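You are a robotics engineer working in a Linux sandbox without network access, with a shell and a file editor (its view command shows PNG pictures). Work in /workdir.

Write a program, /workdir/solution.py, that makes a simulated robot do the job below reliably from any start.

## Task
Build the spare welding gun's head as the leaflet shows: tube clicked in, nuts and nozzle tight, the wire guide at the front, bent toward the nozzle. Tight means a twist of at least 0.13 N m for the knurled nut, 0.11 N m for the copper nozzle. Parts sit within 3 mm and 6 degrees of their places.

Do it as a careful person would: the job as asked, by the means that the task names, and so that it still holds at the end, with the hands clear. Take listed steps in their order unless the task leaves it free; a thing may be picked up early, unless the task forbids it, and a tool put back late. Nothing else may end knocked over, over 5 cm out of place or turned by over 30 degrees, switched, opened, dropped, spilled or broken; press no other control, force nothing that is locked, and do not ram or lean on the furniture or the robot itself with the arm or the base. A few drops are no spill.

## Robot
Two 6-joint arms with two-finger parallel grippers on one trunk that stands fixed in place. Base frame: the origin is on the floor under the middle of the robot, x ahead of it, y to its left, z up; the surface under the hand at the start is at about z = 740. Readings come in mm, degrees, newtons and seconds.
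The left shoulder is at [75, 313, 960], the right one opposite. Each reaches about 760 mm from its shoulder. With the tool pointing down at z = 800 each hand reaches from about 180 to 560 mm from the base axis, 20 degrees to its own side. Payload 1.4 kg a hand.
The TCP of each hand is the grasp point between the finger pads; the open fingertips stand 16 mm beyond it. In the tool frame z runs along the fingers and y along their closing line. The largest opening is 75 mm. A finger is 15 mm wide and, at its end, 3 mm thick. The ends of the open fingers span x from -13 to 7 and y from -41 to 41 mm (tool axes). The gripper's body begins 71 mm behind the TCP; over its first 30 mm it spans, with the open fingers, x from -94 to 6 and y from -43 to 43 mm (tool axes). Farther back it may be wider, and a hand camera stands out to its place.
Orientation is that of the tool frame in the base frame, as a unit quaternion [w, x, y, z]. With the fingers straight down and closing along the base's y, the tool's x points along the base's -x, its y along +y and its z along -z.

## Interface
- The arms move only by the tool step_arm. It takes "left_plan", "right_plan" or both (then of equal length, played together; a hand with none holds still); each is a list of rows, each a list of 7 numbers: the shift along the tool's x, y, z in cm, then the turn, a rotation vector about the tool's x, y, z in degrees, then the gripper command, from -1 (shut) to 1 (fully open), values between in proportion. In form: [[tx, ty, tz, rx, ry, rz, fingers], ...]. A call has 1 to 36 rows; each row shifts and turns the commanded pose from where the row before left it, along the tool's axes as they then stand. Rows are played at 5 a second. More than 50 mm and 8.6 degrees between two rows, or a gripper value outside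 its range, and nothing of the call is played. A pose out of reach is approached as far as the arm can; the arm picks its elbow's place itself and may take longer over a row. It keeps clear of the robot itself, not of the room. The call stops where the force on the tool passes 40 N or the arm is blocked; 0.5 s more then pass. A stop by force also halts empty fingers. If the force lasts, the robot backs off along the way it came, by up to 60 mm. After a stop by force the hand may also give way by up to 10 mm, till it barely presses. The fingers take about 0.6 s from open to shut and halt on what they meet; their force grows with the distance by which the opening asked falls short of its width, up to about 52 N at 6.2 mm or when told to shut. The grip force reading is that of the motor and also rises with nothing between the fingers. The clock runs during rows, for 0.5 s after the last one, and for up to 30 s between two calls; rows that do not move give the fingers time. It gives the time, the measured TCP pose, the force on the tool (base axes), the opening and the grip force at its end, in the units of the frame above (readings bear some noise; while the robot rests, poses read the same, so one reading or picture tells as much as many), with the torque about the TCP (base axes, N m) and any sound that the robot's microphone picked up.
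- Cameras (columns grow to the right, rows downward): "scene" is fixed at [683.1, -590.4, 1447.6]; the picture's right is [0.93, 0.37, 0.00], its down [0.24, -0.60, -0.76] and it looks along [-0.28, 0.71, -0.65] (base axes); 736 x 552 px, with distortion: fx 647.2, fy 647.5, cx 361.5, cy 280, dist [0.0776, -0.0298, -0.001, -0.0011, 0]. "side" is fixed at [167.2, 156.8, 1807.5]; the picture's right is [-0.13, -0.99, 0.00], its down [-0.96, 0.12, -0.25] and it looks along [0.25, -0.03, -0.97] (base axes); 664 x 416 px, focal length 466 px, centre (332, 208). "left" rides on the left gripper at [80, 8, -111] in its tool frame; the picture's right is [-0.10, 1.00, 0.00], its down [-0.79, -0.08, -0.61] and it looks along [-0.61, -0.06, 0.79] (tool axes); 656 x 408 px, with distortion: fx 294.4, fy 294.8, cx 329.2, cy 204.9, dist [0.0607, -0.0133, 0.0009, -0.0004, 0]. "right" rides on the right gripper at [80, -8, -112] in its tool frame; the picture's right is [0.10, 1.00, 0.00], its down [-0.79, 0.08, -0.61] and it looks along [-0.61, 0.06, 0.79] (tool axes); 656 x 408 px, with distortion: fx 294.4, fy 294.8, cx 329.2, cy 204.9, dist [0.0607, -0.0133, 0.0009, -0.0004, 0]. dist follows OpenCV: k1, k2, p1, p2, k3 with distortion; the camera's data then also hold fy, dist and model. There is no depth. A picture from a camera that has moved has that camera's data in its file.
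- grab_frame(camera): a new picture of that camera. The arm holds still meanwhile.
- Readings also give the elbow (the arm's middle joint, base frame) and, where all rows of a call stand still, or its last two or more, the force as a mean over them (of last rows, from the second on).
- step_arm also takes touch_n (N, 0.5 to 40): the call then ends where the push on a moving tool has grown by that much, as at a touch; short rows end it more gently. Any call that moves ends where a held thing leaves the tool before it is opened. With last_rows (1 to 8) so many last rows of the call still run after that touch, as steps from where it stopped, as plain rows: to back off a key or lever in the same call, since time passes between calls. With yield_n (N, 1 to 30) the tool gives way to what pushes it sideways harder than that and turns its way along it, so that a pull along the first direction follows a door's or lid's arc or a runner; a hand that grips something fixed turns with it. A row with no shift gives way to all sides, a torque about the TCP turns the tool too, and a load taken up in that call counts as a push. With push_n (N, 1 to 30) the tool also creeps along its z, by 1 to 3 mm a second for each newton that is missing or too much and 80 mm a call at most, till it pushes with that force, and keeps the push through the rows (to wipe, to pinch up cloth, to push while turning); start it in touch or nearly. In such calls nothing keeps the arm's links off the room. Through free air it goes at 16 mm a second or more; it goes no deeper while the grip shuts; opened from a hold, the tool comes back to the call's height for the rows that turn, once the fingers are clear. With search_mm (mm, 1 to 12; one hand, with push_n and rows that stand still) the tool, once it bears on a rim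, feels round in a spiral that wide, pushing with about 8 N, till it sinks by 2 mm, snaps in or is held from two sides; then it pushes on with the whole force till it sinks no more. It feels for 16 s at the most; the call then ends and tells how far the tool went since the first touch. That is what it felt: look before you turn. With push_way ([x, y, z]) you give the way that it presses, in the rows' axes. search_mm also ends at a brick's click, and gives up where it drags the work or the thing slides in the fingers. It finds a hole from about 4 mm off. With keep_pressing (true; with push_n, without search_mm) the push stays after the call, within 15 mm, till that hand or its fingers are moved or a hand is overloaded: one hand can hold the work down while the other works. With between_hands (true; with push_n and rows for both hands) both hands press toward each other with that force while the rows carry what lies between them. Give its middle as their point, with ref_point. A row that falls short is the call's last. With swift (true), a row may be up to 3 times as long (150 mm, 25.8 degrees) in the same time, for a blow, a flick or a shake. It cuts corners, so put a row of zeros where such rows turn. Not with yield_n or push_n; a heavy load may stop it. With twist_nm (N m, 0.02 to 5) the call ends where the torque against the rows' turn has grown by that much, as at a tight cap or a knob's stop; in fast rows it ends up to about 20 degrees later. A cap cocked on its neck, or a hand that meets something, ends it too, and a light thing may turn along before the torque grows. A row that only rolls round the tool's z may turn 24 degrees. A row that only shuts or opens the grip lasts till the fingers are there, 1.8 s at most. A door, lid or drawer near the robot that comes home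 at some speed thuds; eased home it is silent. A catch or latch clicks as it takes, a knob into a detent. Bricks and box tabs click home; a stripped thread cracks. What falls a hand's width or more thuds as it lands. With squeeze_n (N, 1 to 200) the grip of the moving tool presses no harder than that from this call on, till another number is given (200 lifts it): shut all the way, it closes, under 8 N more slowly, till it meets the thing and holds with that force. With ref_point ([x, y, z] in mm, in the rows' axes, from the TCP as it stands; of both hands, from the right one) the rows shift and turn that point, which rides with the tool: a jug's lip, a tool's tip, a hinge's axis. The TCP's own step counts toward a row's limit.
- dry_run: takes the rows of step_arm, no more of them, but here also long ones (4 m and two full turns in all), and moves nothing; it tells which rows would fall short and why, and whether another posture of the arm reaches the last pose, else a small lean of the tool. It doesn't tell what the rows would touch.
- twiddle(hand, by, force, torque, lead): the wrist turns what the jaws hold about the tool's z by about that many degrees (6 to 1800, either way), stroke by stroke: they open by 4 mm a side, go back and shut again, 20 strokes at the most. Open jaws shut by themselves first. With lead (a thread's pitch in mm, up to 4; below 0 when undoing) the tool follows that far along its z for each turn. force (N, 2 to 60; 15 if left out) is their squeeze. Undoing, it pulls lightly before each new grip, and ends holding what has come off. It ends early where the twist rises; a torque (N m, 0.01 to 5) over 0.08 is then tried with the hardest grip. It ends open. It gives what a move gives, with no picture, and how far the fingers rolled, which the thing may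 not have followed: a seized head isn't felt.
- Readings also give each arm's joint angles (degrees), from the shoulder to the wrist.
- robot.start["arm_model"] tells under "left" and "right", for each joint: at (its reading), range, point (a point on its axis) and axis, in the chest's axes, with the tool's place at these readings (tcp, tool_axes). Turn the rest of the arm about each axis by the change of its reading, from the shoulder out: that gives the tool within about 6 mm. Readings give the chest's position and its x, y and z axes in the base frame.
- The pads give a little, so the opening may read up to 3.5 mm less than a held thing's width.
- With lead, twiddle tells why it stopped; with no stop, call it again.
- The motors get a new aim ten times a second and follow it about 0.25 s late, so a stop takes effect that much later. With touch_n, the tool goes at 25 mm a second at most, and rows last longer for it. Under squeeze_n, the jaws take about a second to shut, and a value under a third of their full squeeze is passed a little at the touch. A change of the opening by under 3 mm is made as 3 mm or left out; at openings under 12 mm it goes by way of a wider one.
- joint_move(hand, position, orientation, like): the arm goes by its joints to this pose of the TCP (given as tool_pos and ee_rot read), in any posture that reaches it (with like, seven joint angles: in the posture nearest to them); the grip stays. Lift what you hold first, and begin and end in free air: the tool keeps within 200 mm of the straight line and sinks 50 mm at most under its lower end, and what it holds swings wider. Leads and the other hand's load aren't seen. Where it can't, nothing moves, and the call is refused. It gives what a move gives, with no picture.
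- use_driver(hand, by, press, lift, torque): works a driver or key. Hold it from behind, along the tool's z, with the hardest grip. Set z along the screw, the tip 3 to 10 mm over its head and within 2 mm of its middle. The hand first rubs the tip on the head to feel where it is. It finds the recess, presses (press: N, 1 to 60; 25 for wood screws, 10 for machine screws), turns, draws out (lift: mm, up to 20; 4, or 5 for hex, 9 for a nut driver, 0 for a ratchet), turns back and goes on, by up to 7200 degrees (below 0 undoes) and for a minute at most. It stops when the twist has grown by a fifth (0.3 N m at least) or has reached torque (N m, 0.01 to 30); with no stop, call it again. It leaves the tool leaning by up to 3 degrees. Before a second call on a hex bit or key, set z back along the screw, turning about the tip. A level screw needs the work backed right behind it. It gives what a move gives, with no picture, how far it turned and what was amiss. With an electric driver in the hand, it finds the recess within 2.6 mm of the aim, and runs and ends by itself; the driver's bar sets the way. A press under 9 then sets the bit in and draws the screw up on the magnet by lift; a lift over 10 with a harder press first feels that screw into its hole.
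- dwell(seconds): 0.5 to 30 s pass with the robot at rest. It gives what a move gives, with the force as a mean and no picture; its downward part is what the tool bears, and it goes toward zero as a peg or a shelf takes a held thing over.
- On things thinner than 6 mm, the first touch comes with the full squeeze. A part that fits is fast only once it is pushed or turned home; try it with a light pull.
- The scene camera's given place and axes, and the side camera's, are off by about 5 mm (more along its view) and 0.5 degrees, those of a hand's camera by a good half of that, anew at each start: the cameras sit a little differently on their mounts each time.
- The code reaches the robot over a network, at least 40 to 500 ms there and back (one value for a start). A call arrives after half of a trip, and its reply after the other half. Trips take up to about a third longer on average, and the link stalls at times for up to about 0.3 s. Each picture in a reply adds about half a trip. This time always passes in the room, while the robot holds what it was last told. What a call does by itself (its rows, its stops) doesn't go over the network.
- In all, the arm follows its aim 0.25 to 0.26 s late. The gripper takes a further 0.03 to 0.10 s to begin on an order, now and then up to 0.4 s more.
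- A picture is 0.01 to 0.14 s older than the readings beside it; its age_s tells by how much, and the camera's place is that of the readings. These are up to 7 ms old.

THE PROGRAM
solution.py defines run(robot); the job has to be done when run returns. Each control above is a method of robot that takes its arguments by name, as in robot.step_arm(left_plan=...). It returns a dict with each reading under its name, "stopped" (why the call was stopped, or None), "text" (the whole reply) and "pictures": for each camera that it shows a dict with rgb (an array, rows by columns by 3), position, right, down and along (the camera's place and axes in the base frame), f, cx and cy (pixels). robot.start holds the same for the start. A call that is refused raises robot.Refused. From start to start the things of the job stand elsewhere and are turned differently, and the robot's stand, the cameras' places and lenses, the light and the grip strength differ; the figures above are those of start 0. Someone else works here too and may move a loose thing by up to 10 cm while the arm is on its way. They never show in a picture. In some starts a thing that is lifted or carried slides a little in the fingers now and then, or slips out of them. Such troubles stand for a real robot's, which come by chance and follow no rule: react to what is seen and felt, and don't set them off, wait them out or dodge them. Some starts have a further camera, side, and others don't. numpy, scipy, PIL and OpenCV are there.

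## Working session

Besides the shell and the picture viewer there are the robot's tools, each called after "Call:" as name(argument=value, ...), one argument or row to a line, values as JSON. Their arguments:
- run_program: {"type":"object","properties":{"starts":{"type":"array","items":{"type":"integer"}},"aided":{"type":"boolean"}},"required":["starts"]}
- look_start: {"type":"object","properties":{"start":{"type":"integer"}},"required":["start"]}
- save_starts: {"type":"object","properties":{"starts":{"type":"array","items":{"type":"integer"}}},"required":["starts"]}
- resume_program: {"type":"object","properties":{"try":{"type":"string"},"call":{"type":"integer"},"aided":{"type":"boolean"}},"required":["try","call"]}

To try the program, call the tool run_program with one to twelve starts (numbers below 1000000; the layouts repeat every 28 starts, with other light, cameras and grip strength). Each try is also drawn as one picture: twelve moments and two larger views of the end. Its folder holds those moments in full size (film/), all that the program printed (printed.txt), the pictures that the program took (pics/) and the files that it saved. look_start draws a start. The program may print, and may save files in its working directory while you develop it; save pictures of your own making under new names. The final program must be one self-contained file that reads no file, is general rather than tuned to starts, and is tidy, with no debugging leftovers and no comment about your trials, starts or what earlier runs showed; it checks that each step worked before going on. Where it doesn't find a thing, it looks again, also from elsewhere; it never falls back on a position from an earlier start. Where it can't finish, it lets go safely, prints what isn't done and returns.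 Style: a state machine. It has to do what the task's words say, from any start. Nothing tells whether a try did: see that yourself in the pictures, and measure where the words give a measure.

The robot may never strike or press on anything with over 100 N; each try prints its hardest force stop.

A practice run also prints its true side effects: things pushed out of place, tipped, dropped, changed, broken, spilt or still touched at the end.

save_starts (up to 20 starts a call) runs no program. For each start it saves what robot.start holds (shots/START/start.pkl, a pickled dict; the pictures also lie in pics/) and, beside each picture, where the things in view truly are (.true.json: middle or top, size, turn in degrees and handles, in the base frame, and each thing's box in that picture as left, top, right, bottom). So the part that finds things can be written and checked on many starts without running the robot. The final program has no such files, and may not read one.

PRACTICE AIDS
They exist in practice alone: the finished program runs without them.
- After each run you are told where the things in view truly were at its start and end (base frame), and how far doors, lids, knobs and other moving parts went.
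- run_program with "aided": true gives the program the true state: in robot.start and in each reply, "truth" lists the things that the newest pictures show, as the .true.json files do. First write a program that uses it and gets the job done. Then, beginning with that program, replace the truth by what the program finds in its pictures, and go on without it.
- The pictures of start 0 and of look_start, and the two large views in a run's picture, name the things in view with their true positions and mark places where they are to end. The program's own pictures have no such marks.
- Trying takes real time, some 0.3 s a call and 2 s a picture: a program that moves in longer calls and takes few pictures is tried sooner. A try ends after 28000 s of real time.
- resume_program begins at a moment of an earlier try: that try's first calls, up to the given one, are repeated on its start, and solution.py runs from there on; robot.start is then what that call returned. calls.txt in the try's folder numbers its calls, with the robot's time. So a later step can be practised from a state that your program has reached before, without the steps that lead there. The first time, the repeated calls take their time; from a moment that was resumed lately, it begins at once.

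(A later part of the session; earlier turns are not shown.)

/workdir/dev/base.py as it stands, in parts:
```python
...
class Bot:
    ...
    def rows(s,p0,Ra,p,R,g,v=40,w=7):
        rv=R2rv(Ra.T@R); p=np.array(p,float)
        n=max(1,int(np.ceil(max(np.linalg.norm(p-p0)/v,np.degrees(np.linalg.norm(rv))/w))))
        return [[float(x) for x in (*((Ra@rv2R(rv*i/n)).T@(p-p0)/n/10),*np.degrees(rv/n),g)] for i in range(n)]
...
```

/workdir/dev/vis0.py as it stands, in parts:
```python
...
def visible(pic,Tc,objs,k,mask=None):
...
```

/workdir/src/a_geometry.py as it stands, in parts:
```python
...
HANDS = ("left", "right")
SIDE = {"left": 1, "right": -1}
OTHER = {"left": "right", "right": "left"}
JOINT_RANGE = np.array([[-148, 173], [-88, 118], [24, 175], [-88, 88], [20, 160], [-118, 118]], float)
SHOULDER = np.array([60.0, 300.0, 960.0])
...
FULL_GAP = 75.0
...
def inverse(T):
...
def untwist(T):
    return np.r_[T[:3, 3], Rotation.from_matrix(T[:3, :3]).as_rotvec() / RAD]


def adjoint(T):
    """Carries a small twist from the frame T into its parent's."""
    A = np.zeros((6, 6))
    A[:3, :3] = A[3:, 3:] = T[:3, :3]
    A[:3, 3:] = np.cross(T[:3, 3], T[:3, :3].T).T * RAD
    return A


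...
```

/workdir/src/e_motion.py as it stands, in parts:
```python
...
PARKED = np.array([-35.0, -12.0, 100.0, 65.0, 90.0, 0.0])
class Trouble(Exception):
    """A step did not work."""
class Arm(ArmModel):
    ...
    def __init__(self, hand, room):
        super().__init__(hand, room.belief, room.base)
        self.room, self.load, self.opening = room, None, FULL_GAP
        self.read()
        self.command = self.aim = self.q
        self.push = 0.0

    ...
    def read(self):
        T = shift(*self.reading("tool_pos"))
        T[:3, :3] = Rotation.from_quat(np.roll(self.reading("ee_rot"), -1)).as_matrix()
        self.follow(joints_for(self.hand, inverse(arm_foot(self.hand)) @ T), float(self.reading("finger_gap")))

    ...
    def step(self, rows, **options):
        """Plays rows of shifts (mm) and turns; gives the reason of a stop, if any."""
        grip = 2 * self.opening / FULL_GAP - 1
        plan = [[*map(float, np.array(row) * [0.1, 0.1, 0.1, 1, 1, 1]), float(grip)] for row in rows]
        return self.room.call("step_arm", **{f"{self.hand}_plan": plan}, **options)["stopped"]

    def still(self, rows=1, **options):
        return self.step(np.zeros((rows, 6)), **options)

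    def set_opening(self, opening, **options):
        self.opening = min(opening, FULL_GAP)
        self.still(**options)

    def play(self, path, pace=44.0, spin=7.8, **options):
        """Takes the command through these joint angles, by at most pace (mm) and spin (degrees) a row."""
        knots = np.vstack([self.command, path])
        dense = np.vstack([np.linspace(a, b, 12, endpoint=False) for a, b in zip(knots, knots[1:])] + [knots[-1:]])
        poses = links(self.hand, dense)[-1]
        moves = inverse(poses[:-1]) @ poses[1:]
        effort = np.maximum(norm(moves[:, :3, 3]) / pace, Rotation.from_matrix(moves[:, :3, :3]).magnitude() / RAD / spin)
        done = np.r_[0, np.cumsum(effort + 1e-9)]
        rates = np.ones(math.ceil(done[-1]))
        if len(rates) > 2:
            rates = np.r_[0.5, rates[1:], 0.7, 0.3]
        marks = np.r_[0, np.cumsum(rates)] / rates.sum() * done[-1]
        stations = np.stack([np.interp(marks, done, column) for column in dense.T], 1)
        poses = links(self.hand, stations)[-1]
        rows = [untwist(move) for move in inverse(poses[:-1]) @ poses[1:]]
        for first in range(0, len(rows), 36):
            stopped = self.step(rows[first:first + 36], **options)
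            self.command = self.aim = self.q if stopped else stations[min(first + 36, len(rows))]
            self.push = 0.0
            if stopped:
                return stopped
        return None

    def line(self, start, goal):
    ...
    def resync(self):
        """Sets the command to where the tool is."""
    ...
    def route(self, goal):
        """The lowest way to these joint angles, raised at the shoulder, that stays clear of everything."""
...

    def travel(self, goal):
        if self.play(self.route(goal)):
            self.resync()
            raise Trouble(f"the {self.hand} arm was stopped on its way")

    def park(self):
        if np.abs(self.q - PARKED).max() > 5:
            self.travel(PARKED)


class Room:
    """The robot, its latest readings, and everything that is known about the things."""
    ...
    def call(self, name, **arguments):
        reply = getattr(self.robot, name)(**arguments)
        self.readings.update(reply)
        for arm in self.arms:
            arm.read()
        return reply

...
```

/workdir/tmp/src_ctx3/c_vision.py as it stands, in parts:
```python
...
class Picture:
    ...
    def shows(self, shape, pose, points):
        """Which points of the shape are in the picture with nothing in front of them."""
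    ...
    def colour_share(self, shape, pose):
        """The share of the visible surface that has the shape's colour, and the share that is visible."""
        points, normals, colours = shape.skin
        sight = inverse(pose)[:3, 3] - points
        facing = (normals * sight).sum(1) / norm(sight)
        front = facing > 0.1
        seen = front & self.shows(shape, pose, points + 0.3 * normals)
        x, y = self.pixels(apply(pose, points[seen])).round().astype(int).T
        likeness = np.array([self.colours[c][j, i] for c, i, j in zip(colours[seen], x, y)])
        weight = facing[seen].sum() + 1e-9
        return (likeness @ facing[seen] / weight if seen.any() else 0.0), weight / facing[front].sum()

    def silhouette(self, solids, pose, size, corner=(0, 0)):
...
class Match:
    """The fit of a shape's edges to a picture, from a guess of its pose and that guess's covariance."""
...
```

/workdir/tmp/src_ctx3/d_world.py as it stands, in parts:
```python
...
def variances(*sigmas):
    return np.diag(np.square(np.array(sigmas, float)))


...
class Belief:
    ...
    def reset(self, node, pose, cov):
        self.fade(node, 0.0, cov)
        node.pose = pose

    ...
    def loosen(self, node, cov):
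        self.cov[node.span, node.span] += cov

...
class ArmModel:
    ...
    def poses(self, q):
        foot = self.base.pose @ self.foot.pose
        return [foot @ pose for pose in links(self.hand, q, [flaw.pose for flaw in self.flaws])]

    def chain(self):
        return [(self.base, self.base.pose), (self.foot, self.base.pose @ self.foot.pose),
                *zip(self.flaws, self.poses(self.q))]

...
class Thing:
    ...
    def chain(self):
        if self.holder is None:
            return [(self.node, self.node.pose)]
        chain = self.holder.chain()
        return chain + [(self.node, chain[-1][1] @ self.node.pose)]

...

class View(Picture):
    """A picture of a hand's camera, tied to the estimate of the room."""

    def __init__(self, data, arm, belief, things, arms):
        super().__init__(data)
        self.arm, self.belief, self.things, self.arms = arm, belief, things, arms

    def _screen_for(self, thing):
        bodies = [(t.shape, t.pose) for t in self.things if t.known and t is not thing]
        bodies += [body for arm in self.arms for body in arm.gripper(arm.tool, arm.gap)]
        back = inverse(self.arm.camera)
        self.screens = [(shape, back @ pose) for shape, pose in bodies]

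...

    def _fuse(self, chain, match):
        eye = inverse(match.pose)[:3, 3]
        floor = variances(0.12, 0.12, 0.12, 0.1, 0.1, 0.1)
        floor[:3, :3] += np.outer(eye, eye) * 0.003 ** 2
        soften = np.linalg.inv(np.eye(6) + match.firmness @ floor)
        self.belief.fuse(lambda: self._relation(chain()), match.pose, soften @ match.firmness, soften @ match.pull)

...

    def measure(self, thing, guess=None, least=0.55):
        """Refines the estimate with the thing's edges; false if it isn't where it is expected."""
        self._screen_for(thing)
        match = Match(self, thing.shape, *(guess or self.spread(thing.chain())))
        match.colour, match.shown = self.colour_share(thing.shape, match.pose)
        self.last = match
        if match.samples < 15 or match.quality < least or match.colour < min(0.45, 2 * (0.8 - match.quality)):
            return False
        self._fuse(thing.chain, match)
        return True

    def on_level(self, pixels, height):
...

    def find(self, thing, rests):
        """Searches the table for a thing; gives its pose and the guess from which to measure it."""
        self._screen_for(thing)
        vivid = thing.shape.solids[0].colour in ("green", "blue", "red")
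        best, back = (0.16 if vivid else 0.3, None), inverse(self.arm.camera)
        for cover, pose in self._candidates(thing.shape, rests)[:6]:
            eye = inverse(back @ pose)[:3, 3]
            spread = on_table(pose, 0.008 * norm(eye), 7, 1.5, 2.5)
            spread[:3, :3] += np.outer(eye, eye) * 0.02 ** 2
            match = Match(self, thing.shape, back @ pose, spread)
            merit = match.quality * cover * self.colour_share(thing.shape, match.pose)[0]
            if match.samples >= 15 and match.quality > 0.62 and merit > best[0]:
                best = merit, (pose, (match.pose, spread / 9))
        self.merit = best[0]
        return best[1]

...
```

```bash
cd /workdir; cp -r src tmp/src_ctx4; python - <<'EOF'
import re
def sub(path, old, new, count=1):
    s=open(path).read(); assert s.count(old)>=1, (path, old); open(path,'w').write(s.replace(old,new,count))
d='src/d_world.py'
sub(d,'''        soften = np.linalg.inv(np.eye(6) + match.firmness @ floor)
''','''        soften = np.linalg.inv((1 + match.samples / 20) * np.eye(6) + match.firmness @ floor)
''')
sub(d,'''    def _fuse(self, chain, match):
''','''    def _fuse(self, chain, match):
        """The edge samples share their errors, so they count for less than their number."""
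''')
sub(d,'''    def measure(self, thing, guess=None, least=0.55):
        """Refines the estimate with the thing's edges; false if it isn't where it is expected."""
        self._screen_for(thing)
        match = Match(self, thing.shape, *(guess or self.spread(thing.chain())))
        match.colour, match.shown = self.colour_share(thing.shape, match.pose)
        self.last = match
        if match.samples < 15 or match.quality < least or match.colour < min(0.45, 2 * (0.8 - match.quality)):
            return False
        self._fuse(thing.chain, match)
        return True
''','''    def measure(self, thing, guess=None, least=0.55, jolt=None):
        """Refines the estimate with the thing's edges; false if it isn't where it is expected.
        Jolt is the covariance of a sudden shift, which is believed only if it fits clearly better."""
        self._screen_for(thing)
        pose, spread = guess or self.spread(thing.chain())
        calm = match = Match(self, thing.shape, pose, spread)
        if jolt is not None:
            jolted = Match(self, thing.shape, pose, spread + jolt)
            match = jolted if jolted.quality > calm.quality + 0.08 else calm
        if not self.accepts(thing, match, least):
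            return False
        if match is not calm:
            self.belief.loosen(thing.node, jolt)
        self._fuse(thing.chain, match)
        return True

    def accepts(self, thing, match, least):
        colour = self.colour_share(thing.shape, match.pose)
        return match.samples >= 15 and match.quality >= least and colour >= min(0.45, 2 * (0.8 - match.quality))
''')
sub(d,'''self.colour_share(thing.shape, match.pose)[0]''','''self.colour_share(thing.shape, match.pose)''')
sub(d,'''    def find(self, thing, rests):
        """Searches the table for a thing; gives its pose and the guess from which to measure it."""
        self._screen_for(thing)
        vivid = thing.shape.solids[0].colour in ("green", "blue", "red")
        best, back = (0.16 if vivid else 0.3, None), inverse(self.arm.camera)
''','''    def find(self, thing, rests, least=0.3):
        """Searches the table for a thing; gives its pose and the guess from which to measure it."""
        self._screen_for(thing)
        vivid = thing.shape.solids[0].colour in ("green", "blue", "red")
        best, back = (least / 2 if vivid else least, None), inverse(self.arm.camera)
''')
sub(d,'''        self.merit = best[0]
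''','')
sub(d,'''class View(Picture):''','''def in_hand(part, slide, swing, across=0.0, cant=0.0):
    """Covariance, in a held part's own frame, of sliding and swinging between the pads."""
    A = adjoint(inverse(part.node.pose))
    return A @ variances(slide, across, slide, cant, swing, cant) @ A.T


class View(Picture):''')
c='src/c_vision.py'
sub(c,'''        """The share of the visible surface that has the shape's colour, and the share that is visible."""''','''        """The share of the visible surface that has the shape's colour."""''')
sub(c,'''        front = facing > 0.1
        seen = front & self.shows(''','''        seen = (facing > 0.1) & self.shows(''')
sub(c,'''        weight = facing[seen].sum() + 1e-9
        return (likeness @ facing[seen] / weight if seen.any() else 0.0), weight / facing[front].sum()
''','''        return likeness @ facing[seen] / facing[seen].sum() if seen.any() else 0.0
''')
e='src/e_motion.py'
sub(e,'''        self.room, self.load, self.opening = room, None, FULL_GAP
''','''        self.room, self.load = room, None
        self.opening = self.told_opening = self.hold_gap = FULL_GAP
''')
sub(e,'''        grip = 2 * self.opening / FULL_GAP - 1
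        plan = [[*map(float, np.array(row) * [0.1, 0.1, 0.1, 1, 1, 1]), float(grip)] for row in rows]
        return self.room.call("step_arm", **{f"{self.hand}_plan": plan}, **options)["stopped"]
''','''        grip, self.told_opening = 2 * self.opening / FULL_GAP - 1, self.opening
        plan = [[*map(float, np.array(row) * [0.1, 0.1, 0.1, 1, 1, 1]), float(grip)] for row in rows]
        stopped = self.room.call("step_arm", **{f"{self.hand}_plan": plan}, **options)["stopped"]
        if stopped:
            self.command, self.aim, self.push = self.q, self.q, 0.0
        if self.load and self.gap < self.hold_gap - min(5, self.hold_gap / 2):
            part = self.load
            self.unload()
            part.known = False
            raise Trouble(f"the {part.name} slipped out of the fingers")
        return stopped

    def take_on(self, part, grasp, slide):
        """From now on the part rides with the tool, whose pose in the part's frame is grasp."""
        part.holder, part.node.pose = self, inverse(grasp)
        self.belief.reset(part.node, part.node.pose, in_hand(part, slide, 1.2, 0.3, 0.7))
        self.load, self.hold_gap = part, self.gap

    def unload(self):
        part = self.load
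        self.belief.reset(part.node, part.pose, variances(2, 2, 2, 2, 2, 2))
        part.holder = self.load = None
''')
sub(e,'''    def set_opening(self, opening, **options):
        self.opening = min(opening, FULL_GAP)
        self.still(**options)
''','''    def shut(self, squeeze):
        self.opening = 0.0
        self.still(2, squeeze_n=squeeze)
''')
sub(e,'''        """Takes the command through these joint angles, by at most pace (mm) and spin (degrees) a row."""''','''        """Takes the command through these joint angles, by at most pace (mm) and spin (degrees) a row.
        A new opening of the jaws is made first."""''')
sub(e,'''        marks = np.r_[0, np.cumsum(rates)] / rates.sum() * done[-1]
''','''        if self.opening != self.told_opening:
            rates = np.r_[0, rates]
        marks = np.r_[0, np.cumsum(rates)] / rates.sum() * done[-1]
''')
sub(e,'''        rows = [untwist(move) for move in inverse(poses[:-1]) @ poses[1:]]
        for first in range(0, len(rows), 36):
            stopped = self.step(rows[first:first + 36], **options)
            self.command = self.aim = self.q if stopped else stations[min(first + 36, len(rows))]
            self.push = 0.0
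            if stopped:
                return stopped
        return None
''','''        rows = [untwist(move).round(6) for move in inverse(poses[:-1]) @ poses[1:]]
        for first in range(0, len(rows), 36):
            self.command = self.aim = stations[min(first + 36, len(rows))]
            self.push = 0.0
            stopped = self.step(rows[first:first + 36], **options)
            if stopped:
                return stopped
        return None
''')
sub(e,'''    def travel(self, goal):
        if self.play(self.route(goal)):
            self.resync()
            raise Trouble(f"the {self.hand} arm was stopped on its way")

    def park(self):
        if np.abs(self.q - PARKED).max() > 5:
            self.travel(PARKED)
''','''    def travel(self, goal):
        """Only one arm is over the table at a time."""
        if goal is not PARKED:
            self.room.arms[1 - HANDS.index(self.hand)].park()
        if self.play(self.route(goal)):
            raise Trouble(f"the {self.hand} arm was stopped on its way")

    def park(self):
        if np.abs(self.q - PARKED).max() > 5:
            self.travel(PARKED)
''')
sub(e,'''        reply = getattr(self.robot, name)(**arguments)
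''','''        try:
            reply = getattr(self.robot, name)(**arguments)
        except self.robot.Refused as refusal:
            raise Trouble(f"{name} was refused: {refusal}") from refusal
''')
sub('src/a_geometry.py','''OTHER = {"left": "right", "right": "left"}
''','')
EOF
grep -n "OTHER" src/*.py; tail -30 runs/030_start0/printed.txt; cat runs/030_start0/calls.txt | tail -5
```

```text
[336] land    off [ 0.5 -0.5 -1.   0.1 -0.4  0. ] lead [ 2.3  0.7 -0.6] F [-0.5  0.   0.6]
   [337] stopped: stopped in row 3 (left hand): it sank and bears again, or is held from two sides; the commanded pose is now the measured one
   [337] !! heard: snap
t: 601.7
left_tool_pos: [497.4, 63.1, 934.6]
left_ee_rot: [0.47, 0.455, 0.716, -0.243]
left_wrist_force: [-1.0, 0.2, 1.3]
left_mean force: [-4.67, 4.89, 8.63]
left_moment: [-0.14, -0.23, 0.01]
left_finger_gap: 13.4
left_finger_force: 52.5
left_joint angles: [19.0, 19.2, 0.0, 113.5, -9.7, 54.1, -25.9]
left_elbow: [160.9, 265.0, 1209.1]
right_tool_pos: [287.1, -459.3, 1053.3]
right_ee_rot: [0.222, 0.292, 0.927, -0.072]
right_wrist_force: [0.1, -0.2, -0.7]
right_mean force: [0.04, 0.18, -0.15]
right_moment: [-0.02, -0.02, -0.01]
right_finger_gap: 74.9
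right_finger_force: 0.0
right_joint angles: [-35.0, -12.0, 0.0, 99.9, 65.1, 90.1, -0.1]
right_elbow: [31.0, -280.0, 1218.0]
left joints allow a t
[337] search  off [  6.4   4.4 -18.8   4.7  -5.1  -0.7] lead [ 0.8 -0.2 17.5] F [-1.   0.2  1.3]
[498.0, 66.0, 909.0] yaw -106.0 tilt 3 z [873.0, 945.0]
[338] seen    off [  4.8   4.  -18.2   4.1  -4.5  -0.6] lead [ 0.9 -0.1 17.6] F [-1.   0.2  1.3]
[339] still   off [  4.5   4.1 -18.2   4.1  -4.4  -0.6] lead [ 1.  -0.2 17.6] F [-1.6  1.7  2.3]
335 583.6 s grab_frame
336 585.4 s step_arm
337 601.7 s step_arm
338 601.8 s grab_frame
339 603.2 s step_arm
```

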